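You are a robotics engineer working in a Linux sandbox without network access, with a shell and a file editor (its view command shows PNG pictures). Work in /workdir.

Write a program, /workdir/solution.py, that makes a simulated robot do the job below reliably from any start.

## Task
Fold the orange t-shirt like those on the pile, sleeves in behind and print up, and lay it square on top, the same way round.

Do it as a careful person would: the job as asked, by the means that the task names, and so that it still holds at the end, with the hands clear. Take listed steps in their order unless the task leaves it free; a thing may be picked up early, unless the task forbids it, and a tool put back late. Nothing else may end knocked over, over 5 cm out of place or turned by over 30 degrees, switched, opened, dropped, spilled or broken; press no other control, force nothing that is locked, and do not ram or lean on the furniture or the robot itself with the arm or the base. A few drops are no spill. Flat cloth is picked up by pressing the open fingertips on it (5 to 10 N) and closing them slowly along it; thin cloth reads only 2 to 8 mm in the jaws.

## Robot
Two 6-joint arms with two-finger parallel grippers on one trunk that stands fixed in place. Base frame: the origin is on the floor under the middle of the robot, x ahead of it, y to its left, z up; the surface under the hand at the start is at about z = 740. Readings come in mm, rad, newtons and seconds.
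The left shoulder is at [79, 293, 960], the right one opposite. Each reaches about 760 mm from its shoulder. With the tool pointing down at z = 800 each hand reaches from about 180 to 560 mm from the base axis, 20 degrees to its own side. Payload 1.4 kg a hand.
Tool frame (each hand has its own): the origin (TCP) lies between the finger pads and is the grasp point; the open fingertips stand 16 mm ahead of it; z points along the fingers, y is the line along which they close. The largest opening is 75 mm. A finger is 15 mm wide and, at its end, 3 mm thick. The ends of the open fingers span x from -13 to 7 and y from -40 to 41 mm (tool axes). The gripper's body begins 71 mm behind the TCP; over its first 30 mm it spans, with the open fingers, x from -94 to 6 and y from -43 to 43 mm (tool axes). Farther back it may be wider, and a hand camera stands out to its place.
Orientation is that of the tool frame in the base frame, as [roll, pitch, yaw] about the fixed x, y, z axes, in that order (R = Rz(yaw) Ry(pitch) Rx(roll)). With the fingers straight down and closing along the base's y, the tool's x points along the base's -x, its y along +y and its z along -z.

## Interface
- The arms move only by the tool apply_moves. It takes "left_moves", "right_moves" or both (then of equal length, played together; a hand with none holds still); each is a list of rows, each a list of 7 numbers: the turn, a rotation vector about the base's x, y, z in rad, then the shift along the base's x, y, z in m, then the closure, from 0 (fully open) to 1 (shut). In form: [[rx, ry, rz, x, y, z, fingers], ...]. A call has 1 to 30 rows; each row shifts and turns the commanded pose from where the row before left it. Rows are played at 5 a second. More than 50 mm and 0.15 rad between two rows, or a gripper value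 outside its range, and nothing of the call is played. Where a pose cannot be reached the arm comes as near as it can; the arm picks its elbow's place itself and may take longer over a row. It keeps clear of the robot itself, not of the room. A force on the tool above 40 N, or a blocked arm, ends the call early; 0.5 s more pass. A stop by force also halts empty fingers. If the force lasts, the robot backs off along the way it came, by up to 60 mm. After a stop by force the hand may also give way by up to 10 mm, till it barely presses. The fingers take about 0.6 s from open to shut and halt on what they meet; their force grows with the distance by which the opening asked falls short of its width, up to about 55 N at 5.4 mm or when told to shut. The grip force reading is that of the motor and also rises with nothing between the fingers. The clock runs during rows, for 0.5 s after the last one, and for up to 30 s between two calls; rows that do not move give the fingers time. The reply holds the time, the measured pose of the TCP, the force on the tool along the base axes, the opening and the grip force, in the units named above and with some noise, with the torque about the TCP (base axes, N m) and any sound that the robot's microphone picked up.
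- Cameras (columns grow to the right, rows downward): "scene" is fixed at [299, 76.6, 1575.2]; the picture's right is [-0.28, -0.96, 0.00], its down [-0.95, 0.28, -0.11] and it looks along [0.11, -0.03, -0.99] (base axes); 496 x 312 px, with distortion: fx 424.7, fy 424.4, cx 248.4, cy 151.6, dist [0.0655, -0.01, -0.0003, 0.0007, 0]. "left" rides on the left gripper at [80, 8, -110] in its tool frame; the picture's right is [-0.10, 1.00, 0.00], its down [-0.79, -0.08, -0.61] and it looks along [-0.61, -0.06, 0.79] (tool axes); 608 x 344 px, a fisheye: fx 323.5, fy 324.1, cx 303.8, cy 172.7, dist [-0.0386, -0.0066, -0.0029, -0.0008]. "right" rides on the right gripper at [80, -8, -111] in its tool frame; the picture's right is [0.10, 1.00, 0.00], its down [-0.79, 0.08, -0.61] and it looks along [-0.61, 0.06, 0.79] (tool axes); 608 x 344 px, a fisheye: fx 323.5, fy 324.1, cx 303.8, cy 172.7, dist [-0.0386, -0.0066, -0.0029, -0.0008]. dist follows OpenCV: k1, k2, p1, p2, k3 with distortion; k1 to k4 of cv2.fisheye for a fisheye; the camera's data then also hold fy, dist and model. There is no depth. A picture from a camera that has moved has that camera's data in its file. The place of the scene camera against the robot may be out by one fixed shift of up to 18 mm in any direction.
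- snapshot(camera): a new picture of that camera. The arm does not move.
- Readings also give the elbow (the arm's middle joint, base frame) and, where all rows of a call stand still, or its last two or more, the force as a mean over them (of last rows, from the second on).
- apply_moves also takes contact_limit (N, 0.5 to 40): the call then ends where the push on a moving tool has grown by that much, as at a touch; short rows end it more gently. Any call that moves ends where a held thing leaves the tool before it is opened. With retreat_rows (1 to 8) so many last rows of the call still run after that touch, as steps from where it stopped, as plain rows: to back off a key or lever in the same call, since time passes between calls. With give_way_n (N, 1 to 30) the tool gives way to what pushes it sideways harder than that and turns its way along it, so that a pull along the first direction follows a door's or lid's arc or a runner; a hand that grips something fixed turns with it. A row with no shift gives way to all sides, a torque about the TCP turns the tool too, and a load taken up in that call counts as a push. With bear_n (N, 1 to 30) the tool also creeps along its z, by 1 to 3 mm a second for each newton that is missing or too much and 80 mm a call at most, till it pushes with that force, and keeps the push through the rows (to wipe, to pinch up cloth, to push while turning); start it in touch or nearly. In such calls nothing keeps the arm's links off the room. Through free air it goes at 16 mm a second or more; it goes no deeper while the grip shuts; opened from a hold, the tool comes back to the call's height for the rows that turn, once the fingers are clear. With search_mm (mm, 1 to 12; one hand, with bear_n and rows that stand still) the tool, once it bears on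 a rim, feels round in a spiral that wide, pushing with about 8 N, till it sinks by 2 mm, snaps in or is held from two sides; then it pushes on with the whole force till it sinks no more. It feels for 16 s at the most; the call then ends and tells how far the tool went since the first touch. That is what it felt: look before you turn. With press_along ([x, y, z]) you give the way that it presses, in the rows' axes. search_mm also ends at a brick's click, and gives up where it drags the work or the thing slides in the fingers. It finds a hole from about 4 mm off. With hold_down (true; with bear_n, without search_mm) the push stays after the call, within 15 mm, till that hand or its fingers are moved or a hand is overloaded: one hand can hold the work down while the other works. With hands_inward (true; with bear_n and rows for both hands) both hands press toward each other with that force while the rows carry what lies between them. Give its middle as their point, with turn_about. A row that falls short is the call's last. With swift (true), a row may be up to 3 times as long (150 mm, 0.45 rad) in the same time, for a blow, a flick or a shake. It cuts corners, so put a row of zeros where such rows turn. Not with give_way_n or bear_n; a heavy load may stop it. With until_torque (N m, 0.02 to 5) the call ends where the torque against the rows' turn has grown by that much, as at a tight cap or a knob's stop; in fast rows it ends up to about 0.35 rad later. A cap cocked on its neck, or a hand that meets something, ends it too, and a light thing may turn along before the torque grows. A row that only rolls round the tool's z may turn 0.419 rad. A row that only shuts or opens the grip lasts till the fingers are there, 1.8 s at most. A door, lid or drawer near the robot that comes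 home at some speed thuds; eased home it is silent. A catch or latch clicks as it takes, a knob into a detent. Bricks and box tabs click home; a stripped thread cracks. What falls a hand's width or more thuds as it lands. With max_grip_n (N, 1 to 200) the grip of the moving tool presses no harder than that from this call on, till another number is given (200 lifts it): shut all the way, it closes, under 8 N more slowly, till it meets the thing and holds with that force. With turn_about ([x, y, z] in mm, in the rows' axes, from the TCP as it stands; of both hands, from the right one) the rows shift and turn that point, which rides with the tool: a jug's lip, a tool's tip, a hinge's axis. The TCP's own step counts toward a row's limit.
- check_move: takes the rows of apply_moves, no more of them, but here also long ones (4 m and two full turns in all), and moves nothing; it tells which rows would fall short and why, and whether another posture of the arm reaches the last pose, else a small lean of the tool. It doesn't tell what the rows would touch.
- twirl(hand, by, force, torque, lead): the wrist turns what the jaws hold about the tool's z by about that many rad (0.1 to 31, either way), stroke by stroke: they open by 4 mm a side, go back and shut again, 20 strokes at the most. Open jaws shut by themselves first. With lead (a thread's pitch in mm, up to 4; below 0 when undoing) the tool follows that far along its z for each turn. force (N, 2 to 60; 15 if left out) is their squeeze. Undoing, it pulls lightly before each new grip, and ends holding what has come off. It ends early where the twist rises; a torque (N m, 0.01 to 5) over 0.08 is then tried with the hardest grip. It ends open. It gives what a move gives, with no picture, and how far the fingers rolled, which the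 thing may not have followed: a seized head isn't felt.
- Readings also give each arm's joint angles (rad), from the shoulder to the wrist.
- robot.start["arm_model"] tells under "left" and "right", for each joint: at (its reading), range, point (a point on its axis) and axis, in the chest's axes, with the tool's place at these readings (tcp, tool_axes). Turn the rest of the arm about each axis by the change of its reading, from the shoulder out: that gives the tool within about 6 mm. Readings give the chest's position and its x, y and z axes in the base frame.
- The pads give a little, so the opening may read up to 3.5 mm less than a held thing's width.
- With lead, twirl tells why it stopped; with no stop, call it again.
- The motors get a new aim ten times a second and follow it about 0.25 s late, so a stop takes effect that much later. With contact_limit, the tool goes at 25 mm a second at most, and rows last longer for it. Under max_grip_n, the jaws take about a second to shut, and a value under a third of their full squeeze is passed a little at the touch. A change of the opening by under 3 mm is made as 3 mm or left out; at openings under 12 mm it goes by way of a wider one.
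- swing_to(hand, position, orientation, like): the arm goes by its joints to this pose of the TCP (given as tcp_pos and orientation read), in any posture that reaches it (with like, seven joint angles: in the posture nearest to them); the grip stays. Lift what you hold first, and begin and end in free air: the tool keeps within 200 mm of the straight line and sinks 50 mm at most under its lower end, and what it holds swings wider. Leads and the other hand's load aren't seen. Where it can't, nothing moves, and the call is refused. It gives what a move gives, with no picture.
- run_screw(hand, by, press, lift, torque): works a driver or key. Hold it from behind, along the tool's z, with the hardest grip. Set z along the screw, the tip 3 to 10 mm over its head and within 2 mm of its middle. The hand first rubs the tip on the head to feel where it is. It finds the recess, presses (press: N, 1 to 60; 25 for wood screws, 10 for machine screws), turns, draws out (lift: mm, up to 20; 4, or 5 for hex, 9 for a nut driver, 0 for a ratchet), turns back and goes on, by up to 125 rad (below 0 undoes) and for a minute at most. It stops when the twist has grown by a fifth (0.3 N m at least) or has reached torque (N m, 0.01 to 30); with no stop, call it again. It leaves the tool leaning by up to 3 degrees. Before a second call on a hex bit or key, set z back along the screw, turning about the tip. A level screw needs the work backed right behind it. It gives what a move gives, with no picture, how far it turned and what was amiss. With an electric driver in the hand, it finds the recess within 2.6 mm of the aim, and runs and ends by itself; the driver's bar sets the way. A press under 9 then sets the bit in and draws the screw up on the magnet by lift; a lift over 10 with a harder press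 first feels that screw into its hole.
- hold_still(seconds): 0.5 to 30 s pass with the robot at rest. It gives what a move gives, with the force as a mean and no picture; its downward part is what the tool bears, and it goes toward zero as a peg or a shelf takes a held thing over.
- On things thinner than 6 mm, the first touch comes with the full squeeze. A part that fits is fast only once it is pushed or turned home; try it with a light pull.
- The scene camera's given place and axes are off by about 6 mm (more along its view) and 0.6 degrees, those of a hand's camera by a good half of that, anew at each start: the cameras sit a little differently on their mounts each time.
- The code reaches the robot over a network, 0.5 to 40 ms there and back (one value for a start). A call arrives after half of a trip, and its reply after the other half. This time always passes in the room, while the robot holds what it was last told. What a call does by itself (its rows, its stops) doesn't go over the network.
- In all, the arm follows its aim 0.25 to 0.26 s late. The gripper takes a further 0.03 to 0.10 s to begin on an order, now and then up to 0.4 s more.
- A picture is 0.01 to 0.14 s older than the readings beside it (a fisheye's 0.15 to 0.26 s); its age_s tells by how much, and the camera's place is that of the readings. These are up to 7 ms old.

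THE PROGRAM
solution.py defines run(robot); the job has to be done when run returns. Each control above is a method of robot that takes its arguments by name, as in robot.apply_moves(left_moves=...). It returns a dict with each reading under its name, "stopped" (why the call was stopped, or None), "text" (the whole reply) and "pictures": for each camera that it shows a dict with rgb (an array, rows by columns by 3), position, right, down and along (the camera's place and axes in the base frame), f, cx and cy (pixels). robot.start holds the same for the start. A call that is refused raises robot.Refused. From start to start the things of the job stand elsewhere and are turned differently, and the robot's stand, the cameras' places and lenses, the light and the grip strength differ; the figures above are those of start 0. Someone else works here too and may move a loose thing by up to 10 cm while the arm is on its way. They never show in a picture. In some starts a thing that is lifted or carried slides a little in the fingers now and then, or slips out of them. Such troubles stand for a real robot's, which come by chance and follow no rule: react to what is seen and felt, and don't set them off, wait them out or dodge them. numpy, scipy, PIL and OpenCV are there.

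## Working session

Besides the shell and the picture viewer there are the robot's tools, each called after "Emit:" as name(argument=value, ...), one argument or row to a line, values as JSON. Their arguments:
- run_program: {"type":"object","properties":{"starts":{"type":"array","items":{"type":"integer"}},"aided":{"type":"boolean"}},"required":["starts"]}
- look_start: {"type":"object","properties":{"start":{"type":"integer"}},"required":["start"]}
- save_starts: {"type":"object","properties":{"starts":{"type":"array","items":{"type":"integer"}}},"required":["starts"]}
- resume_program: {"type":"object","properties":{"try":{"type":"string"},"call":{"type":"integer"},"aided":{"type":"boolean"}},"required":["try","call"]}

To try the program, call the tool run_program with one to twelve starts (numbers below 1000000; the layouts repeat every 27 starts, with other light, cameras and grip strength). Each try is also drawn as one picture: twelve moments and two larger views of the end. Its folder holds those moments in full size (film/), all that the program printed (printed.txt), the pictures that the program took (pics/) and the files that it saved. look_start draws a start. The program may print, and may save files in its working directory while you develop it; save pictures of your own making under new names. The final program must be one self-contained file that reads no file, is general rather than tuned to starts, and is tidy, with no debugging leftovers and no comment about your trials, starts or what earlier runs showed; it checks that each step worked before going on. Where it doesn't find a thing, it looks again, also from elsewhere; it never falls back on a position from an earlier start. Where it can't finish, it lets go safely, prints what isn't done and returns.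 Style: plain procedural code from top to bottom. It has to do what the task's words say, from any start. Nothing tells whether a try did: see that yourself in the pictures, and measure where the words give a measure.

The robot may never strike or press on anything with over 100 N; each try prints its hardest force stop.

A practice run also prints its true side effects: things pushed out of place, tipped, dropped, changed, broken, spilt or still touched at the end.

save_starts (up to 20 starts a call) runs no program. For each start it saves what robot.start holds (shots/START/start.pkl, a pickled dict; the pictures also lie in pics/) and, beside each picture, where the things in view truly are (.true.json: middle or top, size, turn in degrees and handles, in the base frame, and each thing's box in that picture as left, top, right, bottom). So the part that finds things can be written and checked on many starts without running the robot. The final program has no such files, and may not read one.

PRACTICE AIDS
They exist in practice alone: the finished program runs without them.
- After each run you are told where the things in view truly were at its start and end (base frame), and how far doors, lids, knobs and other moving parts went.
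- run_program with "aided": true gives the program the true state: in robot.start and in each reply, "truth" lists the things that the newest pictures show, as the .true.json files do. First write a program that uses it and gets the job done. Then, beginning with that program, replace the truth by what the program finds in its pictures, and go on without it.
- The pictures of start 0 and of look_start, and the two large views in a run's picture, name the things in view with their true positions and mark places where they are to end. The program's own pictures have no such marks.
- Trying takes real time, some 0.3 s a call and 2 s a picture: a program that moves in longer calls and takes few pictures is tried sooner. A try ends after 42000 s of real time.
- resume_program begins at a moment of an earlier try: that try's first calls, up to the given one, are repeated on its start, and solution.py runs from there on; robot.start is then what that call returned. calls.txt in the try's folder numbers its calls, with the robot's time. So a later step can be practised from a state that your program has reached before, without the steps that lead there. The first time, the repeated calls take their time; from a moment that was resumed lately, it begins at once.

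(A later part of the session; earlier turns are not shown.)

```bash
cd /workdir/dev; for s in 243 244 246 247 249 250 251 252 253 254 255 256; do echo "== $s"; grep -E 'LAYOUT|RESULT|PILE|held|pinch|depth|CHECK|TROUBLE|leant|!!|TURN|fetch' ../runs/037_start$s/log.txt | cut -c1-230 | grep -v "^ c"; done
```

```text
== 243
LAYOUT 0 58 11
   held right 16 2.0
   held left 16 2.0
   held left 24 3.2
   held right 25 4.0
TURN [ 36. 242.   0.] -174
TURN [95. 71.  0.] -86
TURN [ -3. -11.   0.] 5
fetch 5 [ 452.7 -439.7    0.5] [  10.3  404.9 -128.8   17. ]
PILE error -45 -311 -16.5
PILE error -14 -2 2.8
depth 27.01047517425542
   !! stopped in row 8 (left hand): the force on the tool passed its limit at 40 N (the readings are from after the stop); the commanded pose is now the measured one
   held left [ 40. -14.] 8.0
   held right [35. 23.] 3.2
   held left [ 40. -14.] 8.0
   held right [50. 36.] 6.4
pinch left [179. -81.]
pinch right [181.  62.]
PILE now in seen frame [8. 1.] -0.8 771.0
RESULT corners [[13, 78], [21, -112], [213, -104], [213, 77]] own [[206, 61], [212, -64], [113, -2], [118, -38]] neck [216.  -3.] top 819.0
PILE error -58 305 19.3
PILE error 15 -3 -1.3
PILE now in seen frame [-5. 11.] -1.2 771.0
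RESULT corners [[13, 77], [21, -113], [214, -105], [213, 77]] own [[206, 61], [213, -66], [113, -3], [118, -39]] neck [216.  -3.] top 818.0
CHECK print (array([ 7.7, -8.9]), np.float64(0.3399278197150011))
== 244
LAYOUT 1 60 15
   held right 17 0.0
   held right 14 1.6
   held left 14 2.3
   held left 27 4.7
   held right 26 3.8
TURN [ 40. 264.   0.] -167
TURN [94. 75.  0.] -80
TURN [-3. -7.  0.] 0
fetch 5 [ 451.6 -393.1    7.3] [   1.6  407.5 -119.6   11. ]
PILE error -9 -277 -3.7
PILE error -9 -3 3.4
depth 33.916594711741936
   held left [ 48. -15.] 7.2
   held right [50. 25.] 7.6
pinch left [159. -73.]
pinch right [169.  60.]
PILE now in seen frame [3. 5.] -1.4 771.0
RESULT corners [[13, 96], [17, -97], [186, -106], [191, 101]] own [[189, 75], [190, -86], [107, 26], [108, -37]] neck [199.   2.] top 827.0
PILE error -18 273 7.0
PILE error -2 -12 7.6
PILE now in seen frame [ 3. 32.] -8.9 771.0
RESULT corners [[12, 97], [16, -97], [184, -109], [192, 97]] own [[190, 72], [190, -88], [107, 26], [108, -37]] neck [199.  -2.] top 826.0
CHECK print (array([-7.4,  8.6]), np.float64(-8.857278660392325))
== 246
LAYOUT 3 58 11
   held right 15 2.2
   held left 14 1.7
   held left 25 3.4
   held right 28 4.5
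TURN [ 31. 287.   0.] -162
TURN [106.  79.   0.] -79
TURN [ 6. -6.  0.] -5
fetch 5 [ 440.8 -460.7  -11.8] [  29.9  409.  -136.7   23. ]
PILE error -97 -311 -34.8
PILE error -13 -4 4.9
depth 42.0
   !! stopped in row 11 (left hand): the force on the tool passed its limit at 42 N (the readings are from after the stop); the commanded pose is now the measured one
   held left [ 35. -14.] 3.4
   held right [53. 29.] 4.5
   held left [ 46. -22.] 3.9
   held right [54. 29.] 4.5
pinch left [178. -72.]
pinch right [170.  49.]
PILE now in seen frame [9. 1.] -0.9 771.0
RESULT corners [[10, 97], [1, -94], [191, -106], [219, 65]] own [[192, 36], [194, -69], [131, 11], [106, -46]] neck [218. -22.] top 823.0
PILE error -106 300 39.7
PILE error -3 -19 -2.4
PILE now in seen frame [-4. 22.] 2.1 771.0
RESULT corners [[-1, -93], [198, -101], [219, 65], [10, 97]] own [[192, 35], [192, -71], [131, 10], [106, -46]] neck [218. -24.] top 822.0
CHECK print (array([5.2, 6.8]), np.float64(-1.619105697307333))
== 247
LAYOUT 4 58 15
   held right 19 2.1
   held left 10 2.3
   held left 25 3.0
   held right 26 3.7
TURN [ 64. 184.   0.] -168
TURN [94. 71.  0.] -81
TURN [-5. -6.  0.] 4
fetch 5 [ 331.7 -299.9  -25.9] [  17.9  408.4 -139.   -25. ]
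PILE error -1 -178 -0.9
   !! right hand OOR: row 1 (row 1: joint 6 at its end (1 is at the shoulder); short by 9.0 mm and 0.052 rad)
PILE error 6 -4 1.6
depth 42.0
   held left [ 52. -15.] 9.0
   held right [50. 21.] 8.3
pinch left [160. -80.]
pinch right [183.  75.]
PILE now in seen frame [ 6. -1.] -0.6 771.0
RESULT corners [[27, -104], [219, -92], [197, 121], [6, 95]] own [[203, 90], [215, -74], [145, 31], [115, -9]] neck [214.  16.] top 817.0
PILE error 5 174 2.5
PILE error 7 20 -1.9
PILE now in seen frame [ -3. -13.] -3.1 771.0
RESULT corners [[26, -105], [218, -94], [198, 117], [7, 96]] own [[204, 91], [214, -77], [145, 30], [115, -9]] neck [214.  12.] top 817.0
CHECK print (array([  1.1, -15.7]), np.float64(14.921752613420495))
== 249
LAYOUT 6 60 15
   held right 15 1.8
   held left 17 2.2
   held left 27 3.4
   held right 27 4.0
TURN [ 35. 200.   0.] -177
TURN [94. 72.  0.] -87
TURN [ -2. -10.   0.] 3
fetch 5 [ 393.6 -478.4   31.5] [ 106.2  392.3 -145.   -31. ]
PILE error 173 -285 62.5
PILE error 9 -40 12.6
PILE error 4 -3 1.4
depth 42.0
   !! stopped in row 9 (left hand): the force on the tool passed its limit at 40 N (the readings are from after the stop); the commanded pose is now the measured one
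   held left [ 41. -20.] 2.8
   held right [48. 39.] 8.2
   held left [ 59. -27.] 6.0
   held right [48. 39.] 8.2
pinch left [171. -63.]
pinch right [173.  53.]
PILE now in seen frame [21. 12.] -3.4 771.0
RESULT corners [[14, -113], [203, -75], [178, 94], [-18, 62]] own [[168, 68], [191, -59], [127, 33], [111, -26]] neck [199.  15.] top 824.0
PILE error 172 280 -61.0
PILE error 34 30 -9.4
PILE error 34 -9 -3.6
PILE now in seen frame [16. 22.] -2.9 771.0
RESULT corners [[-20, 60], [14, -115], [205, -74], [176, 94]] own [[167, 69], [191, -58], [127, 34], [111, -26]] neck [199.  16.] top 823.0
CHECK print (array([ 3.4, -2.6]), np.float64(6.334111986318106))
== 250
LAYOUT 7 60 11
   held right 17 2.0
   held left 13 1.7
   held left 25 2.7
   held right 28 3.7
TURN [ 35. 217.   0.] -164
TURN [101.  77.   0.] -86
TURN [  4. -16.   0.] -1
fetch 5 [ 410.4 -403.2  -10.7] [  23.5  404.7 -122.8   13. ]
PILE error -57 -274 -23.7
PILE error -12 -2 3.9
depth 42.0
   !! stopped in row 11 (left hand): the force on the tool passed its limit at 40 N (the readings are from after the stop); the commanded pose is now the measured one
   held left [ 52. -17.] 6.5
   held right [53. 31.] 7.8
pinch left [169. -78.]
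pinch right [170.  58.]
PILE now in seen frame [9. 3.] -0.9 771.0
RESULT corners [[10, 71], [12, -107], [205, -106], [211, 82]] own [[182, 50], [181, -91], [142, 10], [133, -56]] neck [219.  -9.] top 823.0
PILE error -68 268 27.5
   !! right hand OOR: row 14 (row 14: joint 4 at its end (1 is at the shoulder); short by 5.0 mm and 0.122 rad)
PILE error 0 -8 -0.7
PILE now in seen frame [-1. 15.] -0.7 771.0
RESULT corners [[12, -108], [207, -107], [210, 83], [9, 70]] own [[182, 50], [181, -91], [142, 10], [134, -56]] neck [219.  -9.] top 821.0
CHECK print (array([ 5.2, -2.5]), np.float64(2.526416542002238))
== 251
LAYOUT 8 58 15
   held right 14 2.2
   held left 14 1.9
   held left 24 3.7
   held right 28 4.1
TURN [ 58. 214.   0.] -159
TURN [102.  82.   0.] -87
TURN [ -0. -13.   0.] -1
fetch 5 [ 342.3 -437.7   20.5] [ 148.6  369.2 -145.   -31. ]
PILE error 128 -265 51.5
   !! stopped in row 3 (right hand): the force on the tool passed its limit at 40 N (the readings are from after the stop); the commanded pose is now the measured one
TROUBLE a move was stopped (stopped in row 3 (right hand): the force on the tool passed its limit at 40 N (the readings are from after the stop); the commanded pose is now the measured one)
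fetch 5 [ 342.3 -437.7   20.5] [ 148.6  369.2 -145.   -31. ]
PILE error 128 -265 51.5
   !! stopped in row 6 (right hand): the force on the tool passed its limit at 40 N (the readings are from after the stop); the commanded pose is now the measured one
TROUBLE a move was stopped (stopped in row 6 (right hand): the force on the tool passed its limit at 40 N (the readings are from after the stop); the commanded pose is now the measured one)
fetch 5 [ 342.3 -437.7   20.5] [ 148.6  369.2 -145.   -31. ]
PILE error 128 -265 51.5
   !! stopped in row 3 (right hand): the force on the tool passed its limit at 40 N (the readings are from after the stop); the commanded pose is now the measured one
TROUBLE a move was stopped (stopped in row 3 (right hand): the force on the tool passed its limit at 40 N (the readings are from after the stop); the commanded pose is now the measured one)
== 252
LAYOUT 9 60 11
   held right 12 1.7
   held left 16 2.3
   held left 28 3.4
   held right 25 4.2
TURN [ 20. 213.   0.] 175
TURN [106.  86.   0.] 86
TURN [-6. 22.  0.] -3
fetch 24.174756770825383 [ 435.  -423.8   17.7] [  34.9  402.2 -128.3   -5. ]
PILE error 58 -291 22.7
PILE error 2 5 2.6
depth 26.434148296419494
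   held left [ 44. -18.] 8.9
   held right [43. 22.] 7.6
pinch left [156. -84.]
pinch right [177.  65.]
PILE now in seen frame [-1.  2.] -3.6 771.0
RESULT corners [[-3, 91], [15, -99], [219, -86], [195, 106]] own [[195, 86], [208, -55], [127, 40], [122, -20]] neck [209.  13.] top 819.0
PILE error 62 295 -20.1
PILE error 0 9 -1.5
PILE now in seen frame [-6.  0.] -3.1 771.0
RESULT corners [[-2, 90], [15, -100], [219, -87], [195, 104]] own [[194, 83], [207, -55], [127, 39], [122, -20]] neck [208.  11.] top 815.0
CHECK print (array([ -1.9, -11.5]), np.float64(4.117330923292741))
== 253
LAYOUT 10 58 11
   held right 15 2.1
   held left 16 2.0
   held left 28 3.6
   held right 27 4.4
TURN [ 23. 218.   0.] 175
TURN [98. 82.  0.] 92
TURN [-4. 14.  0.] -1
fetch 6.093009920298869 [ 442.6 -455.6   -6.9] [  22.   408.5 -132.7   19. ]
PILE error -73 -316 -25.9
PILE error -2 -3 3.6
depth 29.306656059188185
   held left [ 48. -17.] 7.5
   held right [42. 22.] 8.7
pinch left [159. -98.]
pinch right [172.  57.]
PILE now in seen frame [6. 2.] -0.6 771.0
RESULT corners [[-4, 65], [27, -129], [214, -115], [190, 86]] own [[187, 68], [209, -95], [133, 10], [109, -25]] neck [208.  -4.] top 817.0
PILE error -73 313 29.5
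PILE error -11 -27 13.5
PILE error -17 -11 11.9
PILE now in seen frame [16. 54.] -14.9 771.0
RESULT corners [[26, -127], [210, -118], [191, 85], [-4, 64]] own [[188, 67], [206, -100], [133, 8], [109, -25]] neck [208.  -7.] top 817.0
CHECK print (array([-3.7,  0.8]), np.float64(-6.2772695253746065))
== 254
LAYOUT 11 60 11
   held right 17 2.3
   held left 10 1.8
   held left 26 2.6
   held right 27 4.7
TURN [ 27. 131.   0.] -164
TURN [94. 74.  0.] -78
TURN [ 1. -9.  0.] 0
fetch 5 [ 466.7 -362.6  -13.8] [  83.5  426.6 -148.1   35. ]
PILE error -90 -199 -48.8
PILE error -4 -6 4.1
depth 30.476103181031988
   held left [ 55. -15.] 7.3
   held right [47. 25.] 8.7
pinch left [154. -81.]
pinch right [158.  65.]
PILE now in seen frame [ 8. 18.] -5.1 771.0
RESULT corners [[-20, 65], [8, -121], [190, -97], [180, 96]] own [[180, 79], [188, -72], [105, 27], [94, -48]] neck [193.  12.] top 818.0
PILE error -88 192 53.0
PILE error -5 -3 3.2
PILE now in seen frame [ 6. 22.] -7.4 771.0
RESULT corners [[9, -122], [202, -82], [180, 95], [-21, 65]] own [[180, 78], [187, -73], [104, 26], [94, -49]] neck [193.  12.] top 817.0
CHECK print (array([-3.3, -9.3]), np.float64(5.285315942662578))
== 255
LAYOUT 12 58 15
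   held right 16 2.0
   held left 8 1.7
   held left 25 3.2
   held right 29 4.3
TURN [ 25. 211.   0.] -160
TURN [99. 80.  0.] -82
TURN [  4. -15.   0.] -5
fetch 5 [ 500.1 -375.3   -5.5] [  79.9  440.2 -148.1   35. ]
PILE error -81 -221 -40.5
PILE error -7 -6 4.2
depth 42.0
   held left [ 60. -17.] 6.1
   held right [59. 25.] 3.2
   held left [ 60. -16.] 6.1
   held right [76. 36.] 4.6
pinch left [168. -79.]
pinch right [156.  44.]
PILE now in seen frame [2. 4.] -1.2 771.0
RESULT corners [[15, 88], [20, -106], [191, -99], [189, 80]] own [[182, 51], [169, -94], [125, 17], [113, -44]] neck [201. -11.] top 826.0
PILE error -83 211 44.7
PILE error -7 -19 7.8
PILE now in seen frame [-0. 37.] -9.3 771.0
RESULT corners [[19, -106], [191, -99], [190, 80], [15, 89]] own [[183, 51], [168, -95], [126, 16], [114, -43]] neck [201. -10.] top 825.0
CHECK print (array([-3.5,  7.4]), np.float64(-4.383084515798004))
== 256
LAYOUT 13 60 15
   held right 11 1.6
   held left 18 2.2
   held left 29 4.8
   held right 28 4.0
TURN [ 53. 337.   0.] -176
TURN [115.  63.   0.] -84
TURN [-7. -9.  0.] 3
fetch 5 [ 378.8 -513.     8.4] [  34.3  407.7 -128.8  -17. ]
PILE error 85 -376 25.4
PILE error -6 -23 4.1
depth 24.064050736800652
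   held left [ 44. -16.] 8.2
   held right [37. 26.] 4.6
pinch left [163. -82.]
pinch right [178.  55.]
PILE now in seen frame [16.  2.] -2.1 771.0
RESULT corners [[20, -120], [218, -103], [189, 98], [-8, 68]] own [[187, 76], [206, -84], [117, 37], [94, -33]] neck [197.   8.] top 817.0
PILE error 69 357 -21.3
PILE error 5 -5 9.2
PILE now in seen frame [ 9. 30.] -12.6 771.0
RESULT corners [[-8, 66], [21, -121], [218, -104], [188, 97]] own [[187, 76], [207, -85], [117, 36], [94, -34]] neck [197.   7.] top 817.0
CHECK print (array([-6.7, -7.4]), np.float64(4.024458405380898))
```

```bash
cd /workdir/dev; python3 sheet.py 037 150 'packet:0,0,400,400;turned:0,0,400,400;laid;final' 243 244 246 247 249 250 251 252 253 254 255 256; cat sheet.py
```

```text
import sys,glob,os
from PIL import Image, ImageDraw
# sheet.py run height 'name[:x0,y0,x1,y1];...' starts...
run=sys.argv[1]; H=int(sys.argv[2]); specs=sys.argv[3].split(';'); tiles=[]
for st in sys.argv[4:]:
    D=glob.glob(f'/workdir/runs/{run}_start{st}')+glob.glob(f'/workdir/runs/{run}_start{st}_*'); row=[]
    for sp in specs:
        nm,*b=sp.split(':'); f=f'{D[0]}/{nm}.png'
        if not os.path.exists(f): continue
        i=Image.open(f).convert('RGB')
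        if b: i=i.crop([int(x) for x in b[0].split(',')])
        i=i.resize((int(i.width*H/i.height),H),Image.LANCZOS); ImageDraw.Draw(i).text((3,3),f'{st} {nm}',fill=(255,255,0)); row.append(i)
    if row: tiles.append(row)
w=max(sum(i.width for i in r) for r in tiles); per=min(len(tiles),max(1,1800//w)); W=Image.new('RGB',(w*per,H*((len(tiles)+per-1)//per)))
for k,r in enumerate(tiles):
    x=w*(k%per)
    for i in r: W.paste(i,(x,H*(k//per))); x+=i.width
W.save('/workdir/tmp/m.png')
```

```bash
cd /workdir/dev; python3 sheet.py 037 225 'packet:0,0,400,400;turned:0,0,400,400;laid;final' 243 244 246 247 249 250 251 252 253 254 255 256
```

```text
(no output)
```

View /workdir/tmp/m.png

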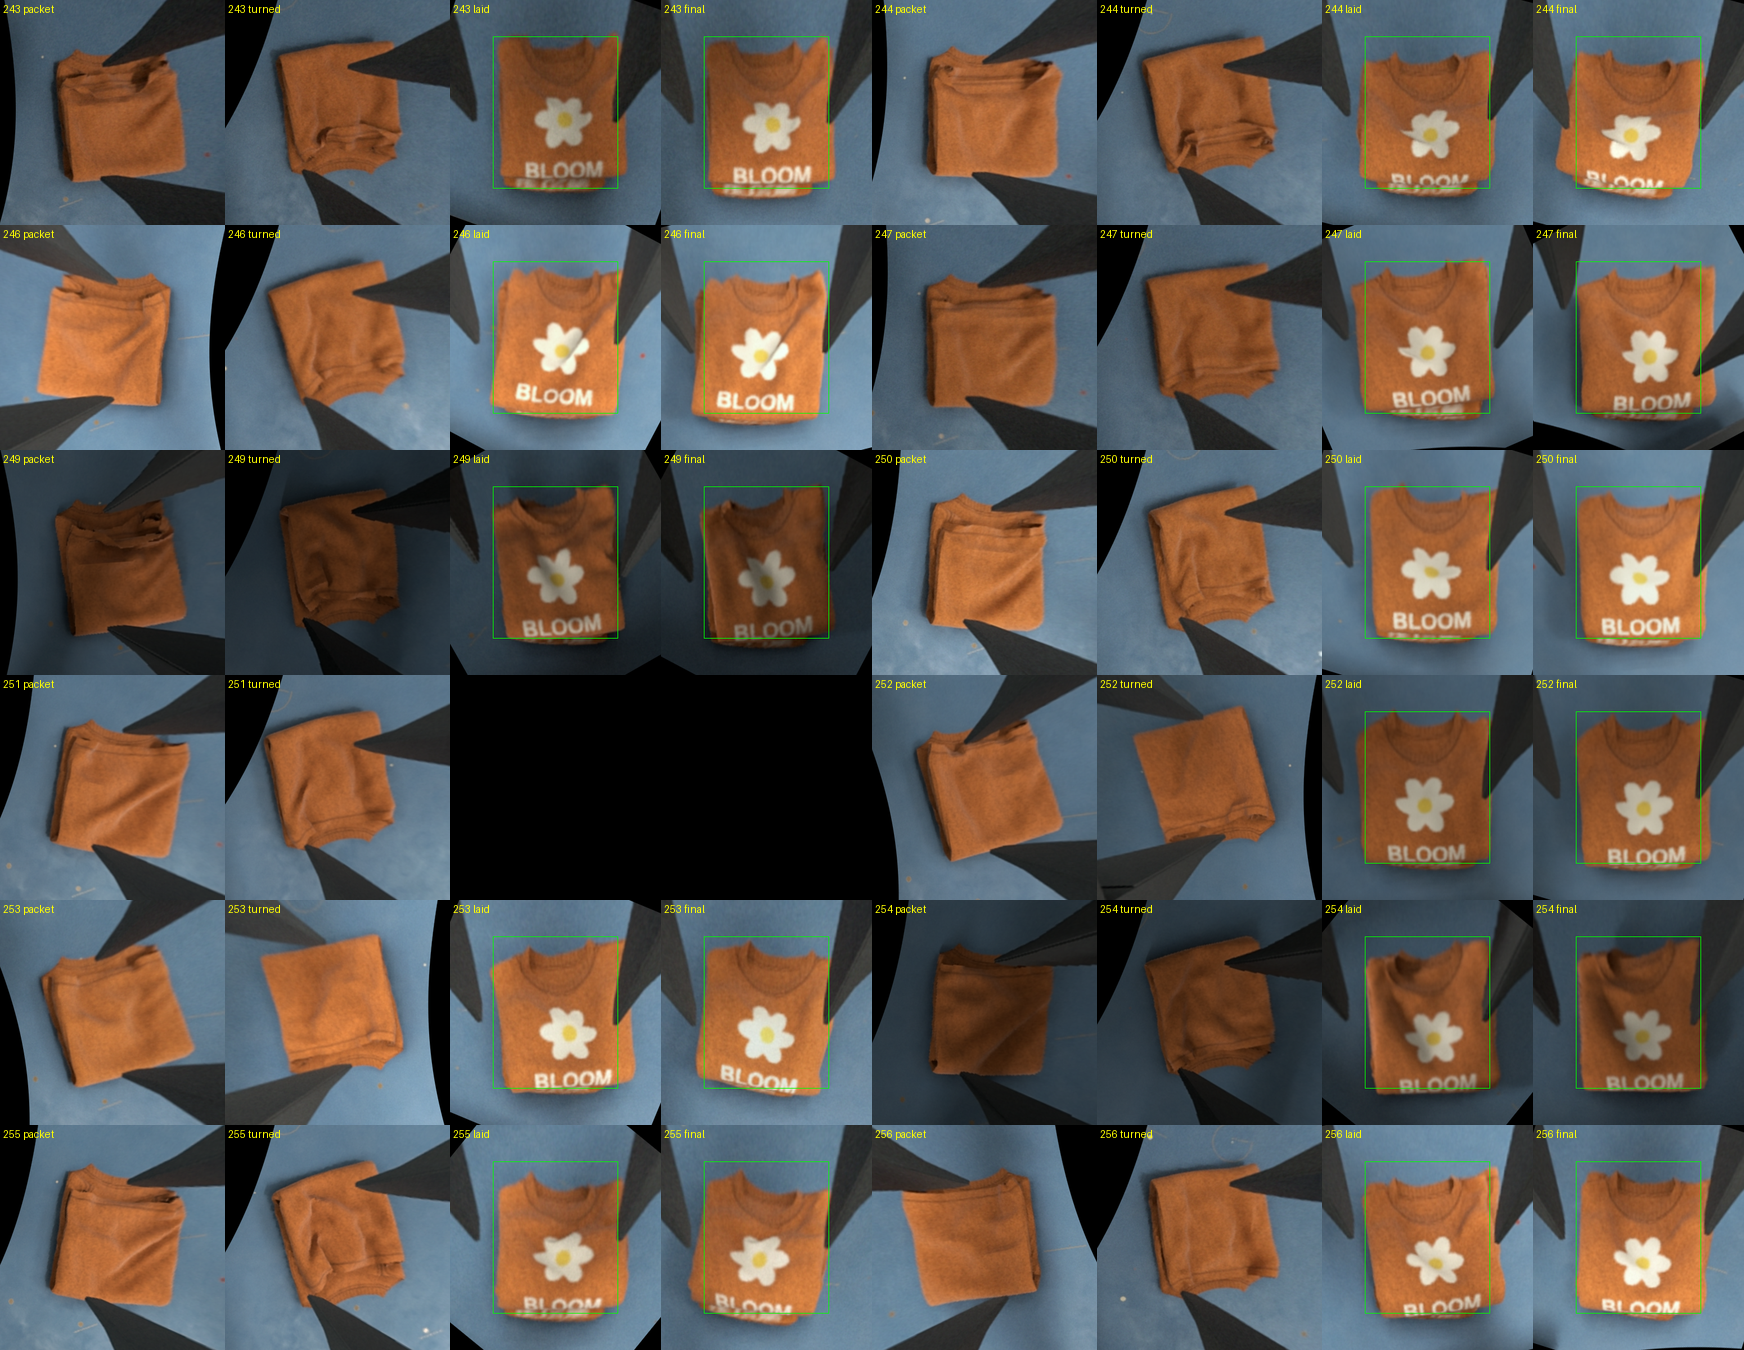

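```bash
cd /workdir/dev; grep -h "^{" ../runs/037_start244/log.txt | tail -3; cat hem.py; python3 hem.py 037 243 244 246 247 249 250 251 252 253 254 255 256; ls ../runs/037_start244 ../runs/037_start244/film; ls ../runs/037_start244/pics | tail -8
```

```text
{'name': 'orange t-shirt', 'centre': [381.0, -130.0, 799.0], 'corners': [[283.0, -49.0, 806.0], [329.0, -237.0, 799.0], [485.0, -209.0, 806.0], [436.0, -14.0, 786.0]], 'top_z': 829.0, 'own_corners': [[428.0, -42.0, 805.0], [476.0, -190.0, 808.0], [388.0, -97.0, 786.0], [402.0, -158.0, 792.0]], 'lies_open': 0.25, 'neck': [442.0, -117.0, 818.0]}
{'name': 'orange t-shirt', 'centre': [381.0, -130.0, 798.0], 'corners': [[280.0, -50.0, 804.0], [328.0, -237.0, 798.0], [494.0, -208.0, 795.0], [453.0, -5.0, 792.0]], 'top_z': 827.0, 'own_corners': [[457.0, -31.0, 789.0], [494.0, -188.0, 789.0], [388.0, -97.0, 786.0], [403.0, -158.0, 792.0]], 'lies_open': 0.27, 'neck': [483.0, -100.0, 789.0]}
{'name': 'orange t-shirt', 'centre': [428.0, -398.0, 797.0], 'corners': [[337.0, -305.0, 803.0], [361.0, -498.0, 797.0], [530.0, -492.0, 793.0], [516.0, -286.0, 794.0]], 'top_z': 826.0, 'own_corners': [[517.0, -311.0, 789.0], [533.0, -471.0, 789.0], [439.0, -366.0, 786.0], [446.0, -429.0, 791.0]], 'lies_open': 0.27, 'neck': [533.0, -384.0, 788.0]}
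import sys,re,ast,glob,numpy as np
np.set_printoptions(precision=0,suppress=True,linewidth=200)
run=sys.argv[1]
for st in sys.argv[2:]:
    L=open(glob.glob(f'/workdir/runs/{run}_start{st}*')[0]+'/log.txt').read().split('\n'); print('==',st,[l for l in L if l.startswith('LAYOUT')])
    for k,l in enumerate(L):
        if l.startswith('MEASURE') and L[k-1].startswith('{'):
            T=ast.literal_eval(L[k-1]); m=[float(x) for x in re.findall(r'-?\d+\.?\d*',l)]
            a=np.radians(m[2]); R=np.array([[np.cos(a),-np.sin(a)],[np.sin(a),np.cos(a)]]); w=lambda p:((np.array(p)[...,:2]-m[:2])@R).round().astype(int).tolist()
            print('  ',np.array(m),'hem',w(T['own_corners'][:2]),'slv',w(T['own_corners'][2:]),'neck',w(T['neck']),'out',w(T['corners']))
== 243 ['LAYOUT 0 58 11']
   [443. -13.   6. 204. 198.] hem [[188, -64], [188, 55]] slv [[148, -37], [136, 21]] neck [226, 0] out [[9, 98], [10, -92], [218, -91], [221, 92]]
   [469. 279. -82. 221. 186.] hem [[190, -63], [192, 47]] slv [[147, -39], [140, 16]] neck [229, -3] out [[11, -92], [218, -93], [223, 89], [14, 96]]
   [ 691.  263. -173.  219.  193.] hem [[185, -56], [185, 54]] slv [[140, -33], [133, 21]] neck [221, 5] out [[215, -86], [213, 97], [6, 95], [7, -92]]
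   [ 691.  260. -174.  218.  193.] hem [[185, -58], [184, 52]] slv [[140, -36], [132, 18]] neck [221, 3] out [[214, -88], [212, 95], [4, 92], [7, -96]]
== 244 ['LAYOUT 1 60 15']
   [438. -22.  -1. 204. 212.] hem [[188, -60], [181, 86]] slv [[131, -33], [122, 52]] neck [218, 15] out [[4, 108], [6, -93], [208, -84], [211, 107]]
   [482. 274. -88. 218. 200.] hem [[187, -68], [184, 73]] slv [[129, -42], [126, 39]] neck [219, 5] out [[6, -102], [207, -95], [211, 97], [5, 96]]
   [ 690.  270. -168.  219.  197.] hem [[191, -64], [192, 72]] slv [[131, -40], [131, 39]] neck [224, 5] out [[211, -93], [217, 96], [12, 100], [9, -99]]
   [ 688.  267. -168.  221.  196.] hem [[188, -66], [189, 70]] slv [[129, -42], [129, 37]] neck [222, 3] out [[209, -95], [215, 94], [10, 97], [7, -101]]
== 246 ['LAYOUT 3 58 11']
   [442. -35.  -6. 215. 198.] hem [[190, -79], [187, 47]] slv [[139, -40], [137, 31]] neck [227, -5] out [[9, -101], [220, -97], [222, 87], [9, 88]]
   [472. 274. -89. 226. 191.] hem [[188, -68], [182, 52]] slv [[135, -34], [133, 39]] neck [226, 3] out [[6, -96], [219, -88], [217, 95], [7, 92]]
   [ 684.  278. -163.  228.  193.] hem [[188, -70], [185, 50]] slv [[136, -37], [135, 36]] neck [226, -1] out [[219, -92], [219, 91], [8, 91], [6, -97]]
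   [ 683.  277. -163.  228.  191.] hem [[186, -71], [184, 49]] slv [[135, -38], [134, 35]] neck [225, -2] out [[218, -92], [218, 90], [7, 90], [5, -99]]
== 247 ['LAYOUT 4 58 15']
   [412.  56.  -0. 208. 212.] hem [[196, -62], [177, 85]] slv [[143, -32], [126, 32]] neck [223, 12] out [[4, 104], [8, -98], [213, -90], [217, 104]]
   [481. 281. -87. 224. 201.] hem [[195, -66], [180, 78]] slv [[143, -38], [130, 25]] neck [226, 6] out [[8, -101], [214, -95], [219, 98], [6, 99]]
   [ 696.  261. -172.  225.  201.] hem [[193, -63], [179, 77]] slv [[141, -38], [128, 26]] neck [224, 7] out [[212, -93], [212, 104], [6, 101], [6, -99]]
   [ 696.  258. -172.  226.  199.] hem [[192, -66], [177, 74]] slv [[139, -41], [127, 23]] neck [222, 5] out [[211, -96], [210, 101], [5, 98], [5, -102]]
== 249 ['LAYOUT 6 60 15']
   [440.  24.   9. 212. 188.] hem [[178, -54], [178, 69]] slv [[143, -35], [134, 24]] neck [227, 6] out [[3, 102], [11, -76], [219, -84], [216, 103]]
   [469. 278. -81. 222. 174.] hem [[170, -64], [173, 58]] slv [[136, -44], [130, 14]] neck [220, -3] out [[3, -85], [212, -93], [208, 94], [-2, 91]]
   [ 696.  269. -171.  231.  180.] hem [[179, -66], [181, 54]] slv [[144, -49], [138, 10]] neck [228, -7] out [[222, -96], [214, 92], [5, 83], [12, -94]]
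   [ 697.  265. -171.  232.  181.] hem [[180, -68], [181, 52]] slv [[145, -51], [138, 8]] neck [229, -7] out [[223, -96], [213, 91], [4, 79], [14, -97]]
== 250 ['LAYOUT 7 60 11']
   [438.  31.  -4. 215. 188.] hem [[178, -67], [168, 65]] slv [[145, -31], [154, 34]] neck [227, -9] out [[6, -83], [216, -100], [221, 94], [5, 94]]
   [464. 277. -82. 229. 185.] hem [[178, -66], [167, 67]] slv [[145, -30], [153, 36]] neck [229, -8] out [[7, -87], [220, -99], [220, 94], [3, 90]]
   [ 687.  281. -167.  227.  188.] hem [[173, -58], [165, 72]] slv [[142, -26], [152, 41]] neck [226, -2] out [[219, -94], [215, 100], [-1, 92], [6, -85]]
   [ 686.  279. -167.  229.  187.] hem [[172, -59], [164, 71]] slv [[141, -28], [151, 40]] neck [225, -4] out [[218, -95], [214, 98], [-2, 91], [5, -86]]
== 251 ['LAYOUT 8 58 15']
   [421.  42.  -9. 205. 203.] hem [[208, -66], [192, 74]] slv [[135, -39], [134, 18]] neck [222, 2] out [[15, -91], [212, -92], [211, 100], [8, 98]]
   [461. 265. -81. 216. 195.] hem [[207, -58], [195, 77]] slv [[134, -34], [135, 23]] neck [224, 3] out [[16, -88], [215, -88], [213, 102], [11, 101]]
   [ 689.  277. -168.  223.  192.] hem [[199, -54], [186, 82]] slv [[126, -32], [128, 25]] neck [215, 7] out [[207, -84], [204, 105], [2, 101], [8, -88]]
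== 252 ['LAYOUT 9 60 11']
   [459.  -3.  16. 209. 195.] hem [[187, -68], [188, 63]] slv [[133, -43], [130, 29]] neck [215, 1] out [[-1, 98], [-1, -91], [203, -100], [210, 93]]
   [503.  50. 106. 216. 192.] hem [[186, -69], [190, 62]] slv [[135, -44], [130, 29]] neck [214, -2] out [[205, 96], [-1, 96], [-2, -91], [202, -103]]
   [691. 247. 195. 217. 194.] hem [[188, -73], [191, 58]] slv [[138, -48], [131, 26]] neck [216, -4] out [[203, -104], [207, 93], [1, 94], [1, -94]]
   [691. 247. 195. 217. 194.] hem [[188, -72], [191, 59]] slv [[138, -47], [131, 27]] neck [216, -3] out [[204, -103], [207, 94], [1, 94], [1, -93]]
== 253 ['LAYOUT 10 58 11']
   [455. -10.  18. 213. 204.] hem [[187, -74], [193, 73]] slv [[144, -33], [147, 29]] neck [224, 1] out [[14, 107], [4, -91], [207, -107], [217, 102]]
   [502.  51. 100. 218. 199.] hem [[185, -84], [191, 65]] slv [[141, -41], [146, 19]] neck [222, -11] out [[214, 91], [11, 97], [2, -98], [203, -118]]
   [690. 250. 192. 218. 203.] hem [[178, -82], [179, 65]] slv [[133, -41], [135, 19]] neck [212, -9] out [[196, -116], [203, 91], [1, 98], [-6, -100]]
   [689. 249. 193. 219. 200.] hem [[177, -83], [179, 64]] slv [[132, -42], [134, 18]] neck [211, -10] out [[194, -117], [203, 90], [0, 97], [-7, -100]]
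== 254 ['LAYOUT 11 60 11']
   [451. 116.  -4. 206. 191.] hem [[191, -66], [173, 72]] slv [[118, -36], [126, 46]] neck [210, 6] out [[5, -90], [203, -86], [204, 96], [-6, 97]]
   [486. 273. -90. 214. 188.] hem [[192, -77], [177, 59]] slv [[119, -47], [128, 36]] neck [214, -8] out [[5, -100], [205, -99], [208, 83], [-3, 87]]
   [ 688.  271. -168.  222.  189.] hem [[199, -74], [185, 61]] slv [[127, -45], [137, 38]] neck [222, -6] out [[214, -96], [216, 85], [4, 87], [15, -100]]
   [ 686.  269. -168.  219.  191.] hem [[197, -76], [183, 58]] slv [[125, -47], [134, 36]] neck [220, -9] out [[211, -99], [214, 82], [2, 85], [12, -102]]
== 255 ['LAYOUT 12 58 15']
   [448.  44.  -8. 217. 200.] hem [[185, -64], [165, 84]] slv [[141, -45], [141, 30]] neck [227, 4] out [[10, -83], [212, -94], [224, 95], [7, 102]]
   [472. 274. -86. 229. 188.] hem [[187, -60], [168, 77]] slv [[141, -47], [142, 29]] neck [231, 1] out [[11, -88], [217, -96], [224, 92], [7, 96]]
   [ 688.  289. -163.  234.  190.] hem [[187, -55], [170, 80]] slv [[140, -44], [143, 31]] neck [232, 3] out [[218, -93], [226, 95], [8, 98], [12, -86]]
   [ 688.  286. -164.  234.  189.] hem [[187, -56], [169, 79]] slv [[140, -45], [142, 29]] neck [231, 2] out [[219, -94], [224, 94], [6, 95], [12, -89]]
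== 256 ['LAYOUT 13 60 15']
   [ 429. -110.    8.  197.  203.] hem [[188, -77], [188, 68]] slv [[131, -61], [117, 25]] neck [209, -12] out [[0, 83], [1, -106], [198, -111], [201, 80]]
   [455. 279. -84. 205. 196.] hem [[195, -63], [194, 75]] slv [[135, -47], [124, 36]] neck [216, 1] out [[7, -90], [204, -97], [208, 93], [5, 96]]
   [ 692.  265. -171.  212.  196.] hem [[191, -62], [192, 76]] slv [[132, -47], [121, 35]] neck [214, 3] out [[202, -95], [204, 95], [3, 95], [5, -91]]
   [ 691.  262. -171.  216.  197.] hem [[190, -64], [190, 74]] slv [[131, -49], [120, 32]] neck [213, 1] out [[200, -97], [202, 93], [2, 92], [4, -93]]
../runs/037_start244:
calls.txt
film
film.png
final.png
half.pkl
halfway.pkl
halfway.png
laid.png
log.txt
packet.png
pics
printed.txt
seq.png
sides.pkl
solution.py
step1.png
step2.png
strip.png
turned.pkl
turned.png

../runs/037_start244/film:
00_0s.png
01_23s.png
02_42s.png
03_58s.png
04_77s.png
05_96s.png
06_115s.png
07_136s.png
08_167s.png
09_205s.png
10_240s.png
11_283s.png
250_right.json
250_right.png
254_right.json
254_right.png
257_right.json
257_right.png
261_right.json
261_right.png
```

```bash
cd /workdir/dev; grep -A60 "STEP drawing the pile near" ../runs/037_start251/log.txt | cut -c1-220 | head -70
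```

```text
STEP drawing the pile near
 c115 look_at t=157/1814 |r [ 271 -338  995] e=[ 2 -1 -5] re=1 tilt=1 op=75.0
 c118 look_at t=159/1820 |r [ 245 -335  999] e=[0 1 5] re=1 tilt=3 op=75.0
pile [ 235.  -477.8   20.5] 0.96
 c121 park t=162/1827 |r [ 279 -440  933] e=[-1  0  3] re=1 tilt=1 op=75.0
fetch 5 [ 342.3 -437.7   20.5] [ 148.6  369.2 -145.   -31. ]
PILE error 128 -265 51.5
 c122 shove t=164/1831 |r [ 364 -572  865] e=[ 1  0 -3] re=1 tilt=5 op=75.0
 c123 shove t=165/1834 |r [ 365 -575  782] e=[ 2 -3  4] re=0 tilt=6 op=75.0
 c124 shove t=166/1835 |r [ 362 -574  751] e=[-1 -2  1] re=0 tilt=6 op=75.0
 c125 shove t=168/1842 |r [ 342 -512  748] e=[ 21 -31   0] re=7 tilt=3 op=74.9
 c126 shove t=171/1854 |r [ 301 -404  746] e=[11 -8 -2] re=3 tilt=6 op=74.6
 c127 shove t=172/1858 |r [ 299 -393  746] e=[ 20 -78  -1] re=12 tilt=6 op=74.9
   !! stopped in row 3 (right hand): the force on the tool passed its limit at 40 N (the readings are from after the stop); the commanded pose is now the measured one
TROUBLE a move was stopped (stopped in row 3 (right hand): the force on the tool passed its limit at 40 N (the readings are from after the stop); the commanded pose is now the measured one)
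 c128 let_go t=173/1862 |l [281 445 941] e=[0 0 0] re=0 tilt=2 op=75.0 |r [ 299 -393  747] e=[0 0 0] re=0 tilt=6 op=75.0
 c129 park t=177/1870 |l [280 441 929] e=[ 0  1 -1] re=1 tilt=1 op=75.0 |r [ 276 -437  925] e=[-4  3 -5] re=1 tilt=1 op=75.0
STEP drawing the pile near
fetch 5 [ 342.3 -437.7   20.5] [ 148.6  369.2 -145.   -31. ]
PILE error 128 -265 51.5
 c130 shove t=179/1875 |r [ 362 -572  876] e=[0 0 8] re=2 tilt=4 op=75.0
 c131 shove t=180/1877 |r [ 366 -576  780] e=[ 3 -4  2] re=0 tilt=6 op=75.0
 c132 shove t=181/1878 |r [ 360 -571  750] e=[-2  1  0] re=1 tilt=6 op=75.0
 c133 shove t=183/1884 |r [ 341 -506  748] e=[ 20 -25   0] re=6 tilt=3 op=74.9
 c134 shove t=186/1889 |r [ 301 -401  747] e=[12 -6 -1] re=3 tilt=7 op=74.8
 c135 shove t=187/1894 |r [ 279 -354  744] e=[  0 -38  -3] re=7 tilt=8 op=74.9
   !! stopped in row 6 (right hand): the force on the tool passed its limit at 40 N (the readings are from after the stop); the commanded pose is now the measured one
TROUBLE a move was stopped (stopped in row 6 (right hand): the force on the tool passed its limit at 40 N (the readings are from after the stop); the commanded pose is now the measured one)
 c136 let_go t=188/1897 |l [279 441 929] e=[0 0 0] re=0 tilt=1 op=75.0 |r [ 279 -354  744] e=[0 0 0] re=0 tilt=8 op=74.9
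 c137 park t=192/1904 |l [279 441 929] e=[-1  1 -1] re=1 tilt=1 op=75.0 |r [ 279 -436  929] e=[-1  4 -1] re=0 tilt=0 op=75.0
STEP drawing the pile near
fetch 5 [ 342.3 -437.7   20.5] [ 148.6  369.2 -145.   -31. ]
PILE error 128 -265 51.5
 c138 shove t=194/1909 |r [ 361 -575  872] e=[-2 -3  4] re=2 tilt=5 op=75.0
 c139 shove t=195/1912 |r [ 366 -575  782] e=[ 4 -3  4] re=0 tilt=6 op=75.0
 c140 shove t=196/1914 |r [ 362 -572  749] e=[ 0  0 -1] re=1 tilt=6 op=75.0
 c141 shove t=198/1918 |r [ 344 -512  749] e=[ 23 -31   1] re=7 tilt=4 op=74.8
 c142 shove t=201/1924 |r [ 292 -391  746] e=[ 2  4 -2] re=2 tilt=8 op=74.8
 c143 shove t=203/1930 |r [ 272 -305  745] e=[-7 10 -2] re=4 tilt=9 op=74.9
 c144 shove t=204/1934 |r [ 272 -293  745] e=[-12 -27  -2] re=5 tilt=7 op=74.9
   !! stopped in row 3 (right hand): the force on the tool passed its limit at 40 N (the readings are from after the stop); the commanded pose is now the measured one
TROUBLE a move was stopped (stopped in row 3 (right hand): the force on the tool passed its limit at 40 N (the readings are from after the stop); the commanded pose is now the measured one)
 c145 let_go t=205/1938 |l [279 441 929] e=[0 0 0] re=0 tilt=0 op=75.0 |r [ 272 -293  745] e=[0 0 0] re=0 tilt=7 op=74.9
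 c146 park t=209/1947 |l [280 441 930] e=[0 1 0] re=1 tilt=0 op=75.0 |r [ 281 -437  929] e=[ 1  3 -1] re=0 tilt=0 op=75.0
```

View /workdir/runs/037_start251/film.png

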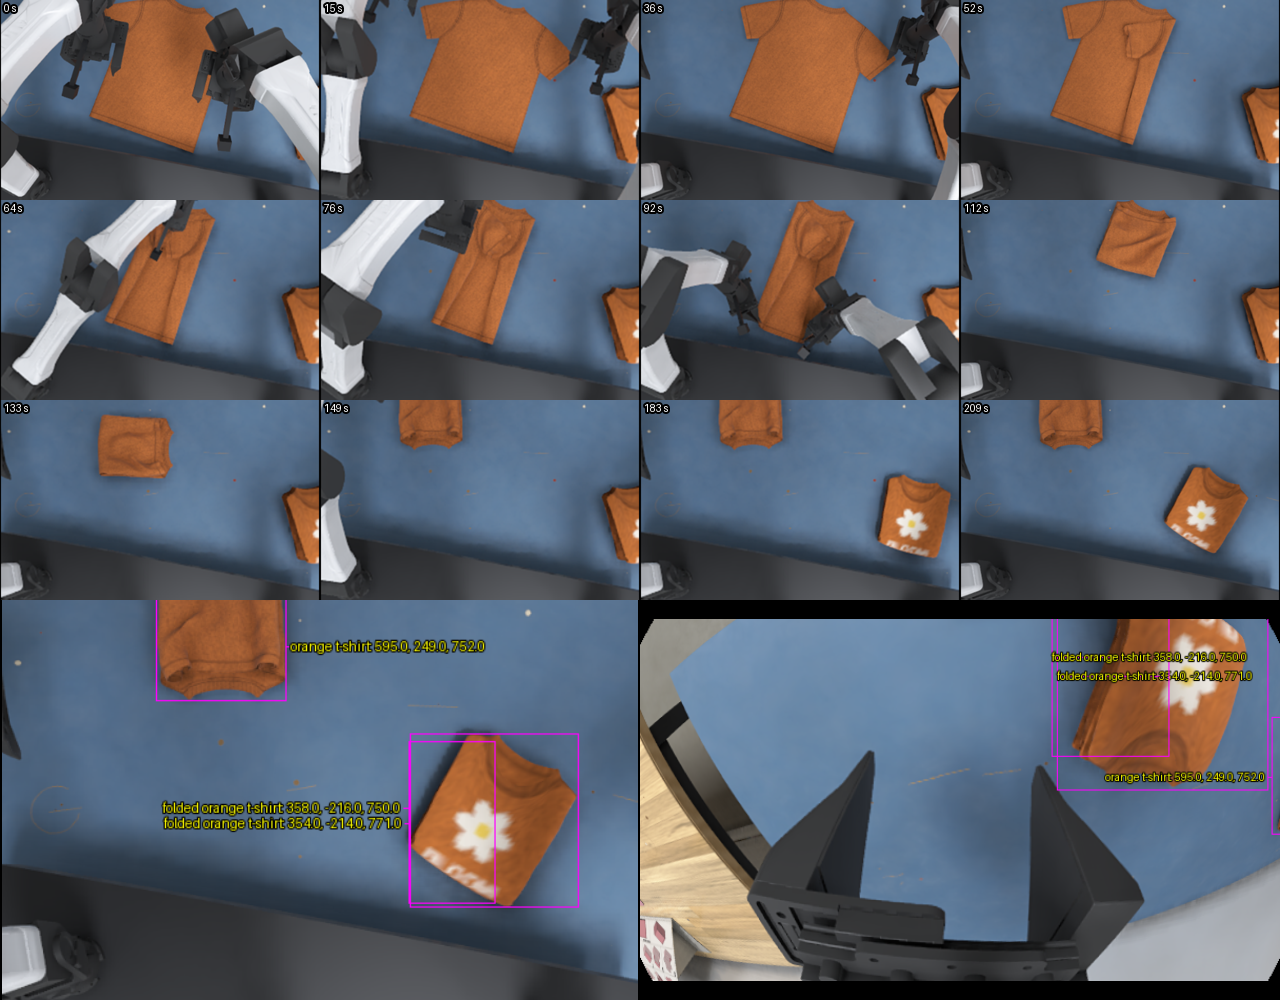

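```bash
cd /workdir/runs; for r in 035_start197 036_start224 034_start170 033_start143; do ls -d $r 2>/dev/null && grep -E "shove|PILE error|fetch" $r/log.txt | cut -c1-150 | head -24; done; ls | tail -70 | tr '\n' ' '; sed -n 120,135p 037_start251/calls.txt | cut -c1-300
```

```text
035_start197
fetch [ 342.7 -438.3   20.6] [ 148.2  369.3 -145.   -31. ]
PILE error 128 -265 51.6
 c148 shove t=204/1994 |r [ 364 -573  870] e=[ 0 -1  0] re=1 tilt=5 op=74.9
 c149 shove t=205/1996 |r [ 365 -574  785] e=[ 1 -1  5] re=0 tilt=6 op=74.9
 c150 shove t=206/1997 |r [ 362 -573  748] e=[-1  0 -2] re=1 tilt=7 op=74.9
 c151 shove t=209/2007 |r [ 307 -455  741] e=[-2 -3 -9] re=1 tilt=6 op=74.9
 c152 shove t=211/2018 |r [ 283 -343  752] e=[ 2 -1  2] re=1 tilt=5 op=74.9
 c153 shove t=213/2026 |r [ 280 -264  750] e=[-3  1  0] re=1 tilt=6 op=74.9
 c154 shove t=214/2029 |r [ 283 -264  750] e=[-1  2  0] re=0 tilt=6 op=74.9
 c157 shove t=215/2035 |r [ 277 -287  751] e=[6 4 1] re=1 tilt=6 op=74.9
 c158 shove t=216/2037 |r [ 266 -291  868] e=[-5  0 -2] re=1 tilt=6 op=74.9
PILE error 10 -41 8.9
 c166 shove t=227/2063 |r [ 299 -306  872] e=[ 5 -2  2] re=0 tilt=40 op=74.9
 c167 shove t=229/2065 |r [ 296 -304  781] e=[2 0 1] re=0 tilt=40 op=74.9
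 c168 shove t=229/2067 |r [ 293 -303  749] e=[-1  0 -1] re=0 tilt=40 op=74.9
 c169 shove t=231/2070 |r [ 307 -259  746] e=[-2  1 -4] re=1 tilt=40 op=74.9
 c170 shove t=232/2076 |r [ 312 -228  749] e=[ 1  0 -1] re=0 tilt=40 op=74.9
 c171 shove t=233/2078 |r [ 312 -228  751] e=[2 0 1] re=1 tilt=40 op=74.9
 c174 shove t=234/2083 |r [ 297 -250  752] e=[1 2 2] re=1 tilt=40 op=74.9
 c175 shove t=235/2086 |r [ 290 -252  867] e=[-6  0 -3] re=1 tilt=39 op=74.9
PILE error 10 -5 2.3
PILE error 131 254 -49.3
 c232 shove t=301/2858 |r [422 -28 874] e=[ 4 -3  4] re=2 tilt=5 op=73.0
 c233 shove t=303/2859 |r [420 -25 782] e=[2 1 2] re=0 tilt=3 op=73.0
036_start224
fetch [ 360.4 -441.    19.9] [ 107.2  389.2 -145.   -31. ]
PILE error 128 -269 50.9
 c126 shove t=172/1986 |r [ 381 -574  868] e=[0 1 2] re=1 tilt=6 op=74.8
 c127 shove t=173/1988 |r [ 382 -577  779] e=[ 1 -2  3] re=1 tilt=6 op=74.8
 c128 shove t=174/1989 |r [ 381 -574  748] e=[0 1 0] re=1 tilt=7 op=74.8
 c129 shove t=176/1993 |r [ 382 -576  740] e=[ 1 -1 -7] re=0 tilt=6 op=74.8
 c130 shove t=178/2001 |r [ 365 -511  744] e=[ 39 -58   4] re=14 tilt=9 op=74.6
 c131 shove t=181/2010 |r [ 330 -431  741] e=[ 29 -62  -3] re=11 tilt=6 op=74.6
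 c132 shove t=183/2019 |r [ 311 -334  740] e=[ 12 -43  -1] re=6 tilt=5 op=74.8
 c133 shove t=184/2023 |r [ 309 -315  740] e=[ 10 -25  -1] re=4 tilt=4 op=74.8
 c136 shove t=185/2028 |r [ 292 -317  753] e=[3 0 1] re=0 tilt=6 op=74.8
 c137 shove t=187/2031 |r [ 282 -316  862] e=[-6  1 -4] re=1 tilt=6 op=74.8
PILE error 37 -78 11.4
 c145 shove t=198/2057 |r [ 325 -352  871] e=[ 5 -1 -1] re=1 tilt=40 op=74.8
 c146 shove t=199/2059 |r [ 323 -348  785] e=[3 2 3] re=0 tilt=40 op=74.8
 c147 shove t=200/2061 |r [ 321 -349  753] e=[ 0  2 -1] re=1 tilt=40 op=74.8
 c148 shove t=202/2064 |r [ 320 -349  753] e=[-1 -1  0] re=0 tilt=40 op=74.8
 c149 shove t=204/2071 |r [ 336 -292  749] e=[-4 -3 -3] re=1 tilt=40 op=74.8
 c150 shove t=206/2081 |r [ 350 -236  755] e=[5 1 3] re=1 tilt=41 op=74.6
 c151 shove t=206/2085 |r [ 350 -236  754] e=[5 1 2] re=1 tilt=41 op=74.6
 c154 shove t=207/2091 |r [ 321 -261  751] e=[-9  0 -7] re=2 tilt=39 op=74.8
 c155 shove t=208/2094 |r [ 329 -260  869] e=[-1  0 -3] re=1 tilt=40 op=74.8
PILE error 31 1 1.4
PILE error 149 245 -49.5
023_start108 024_start108 025_start135 025_start136 025_start138 025_start139 025_start141 025_start142 025_start143 025_start144 025_start145 025_start146 025_start147 025_start148 026_start162 026_start163 026_start165 026_start166 026_start168 026_start169 026_start170 026_start171 026_start172 026_start173 026_start174 026_start175 027_start163 028_start163 029_start163 030_start163 031_start163 032_start163 033_start163 034_start163 035_start189 035_start190 035_start192 035_start193 035_start195 035_start196 035_start197 035_start198 035_start199 035_start200 035_start201 035_start202 036_start216 036_start217 036_start219 036_start220 036_start222 036_start223 036_start224 036_start225 036_start226 036_start227 036_start228 036_start229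 037_start243 037_start244 037_start246 037_start247 037_start249 037_start250 037_start251 037_start252 037_start253 037_start254 037_start255 037_start256 120 160.4 s snapshot
121 162.2 s apply_moves
122 164.4 s apply_moves
123 165.4 s apply_moves
124 166.2 s apply_moves
125 168.5 s apply_moves
126 171.1 s apply_moves
127 172.1 s apply_moves
128 173.3 s apply_moves
129 176.7 s apply_moves
130 178.9 s apply_moves
131 180.1 s apply_moves
132 180.8 s apply_moves
133 183.2 s apply_moves
134 185.7 s apply_moves
135 187.3 s apply_moves
```

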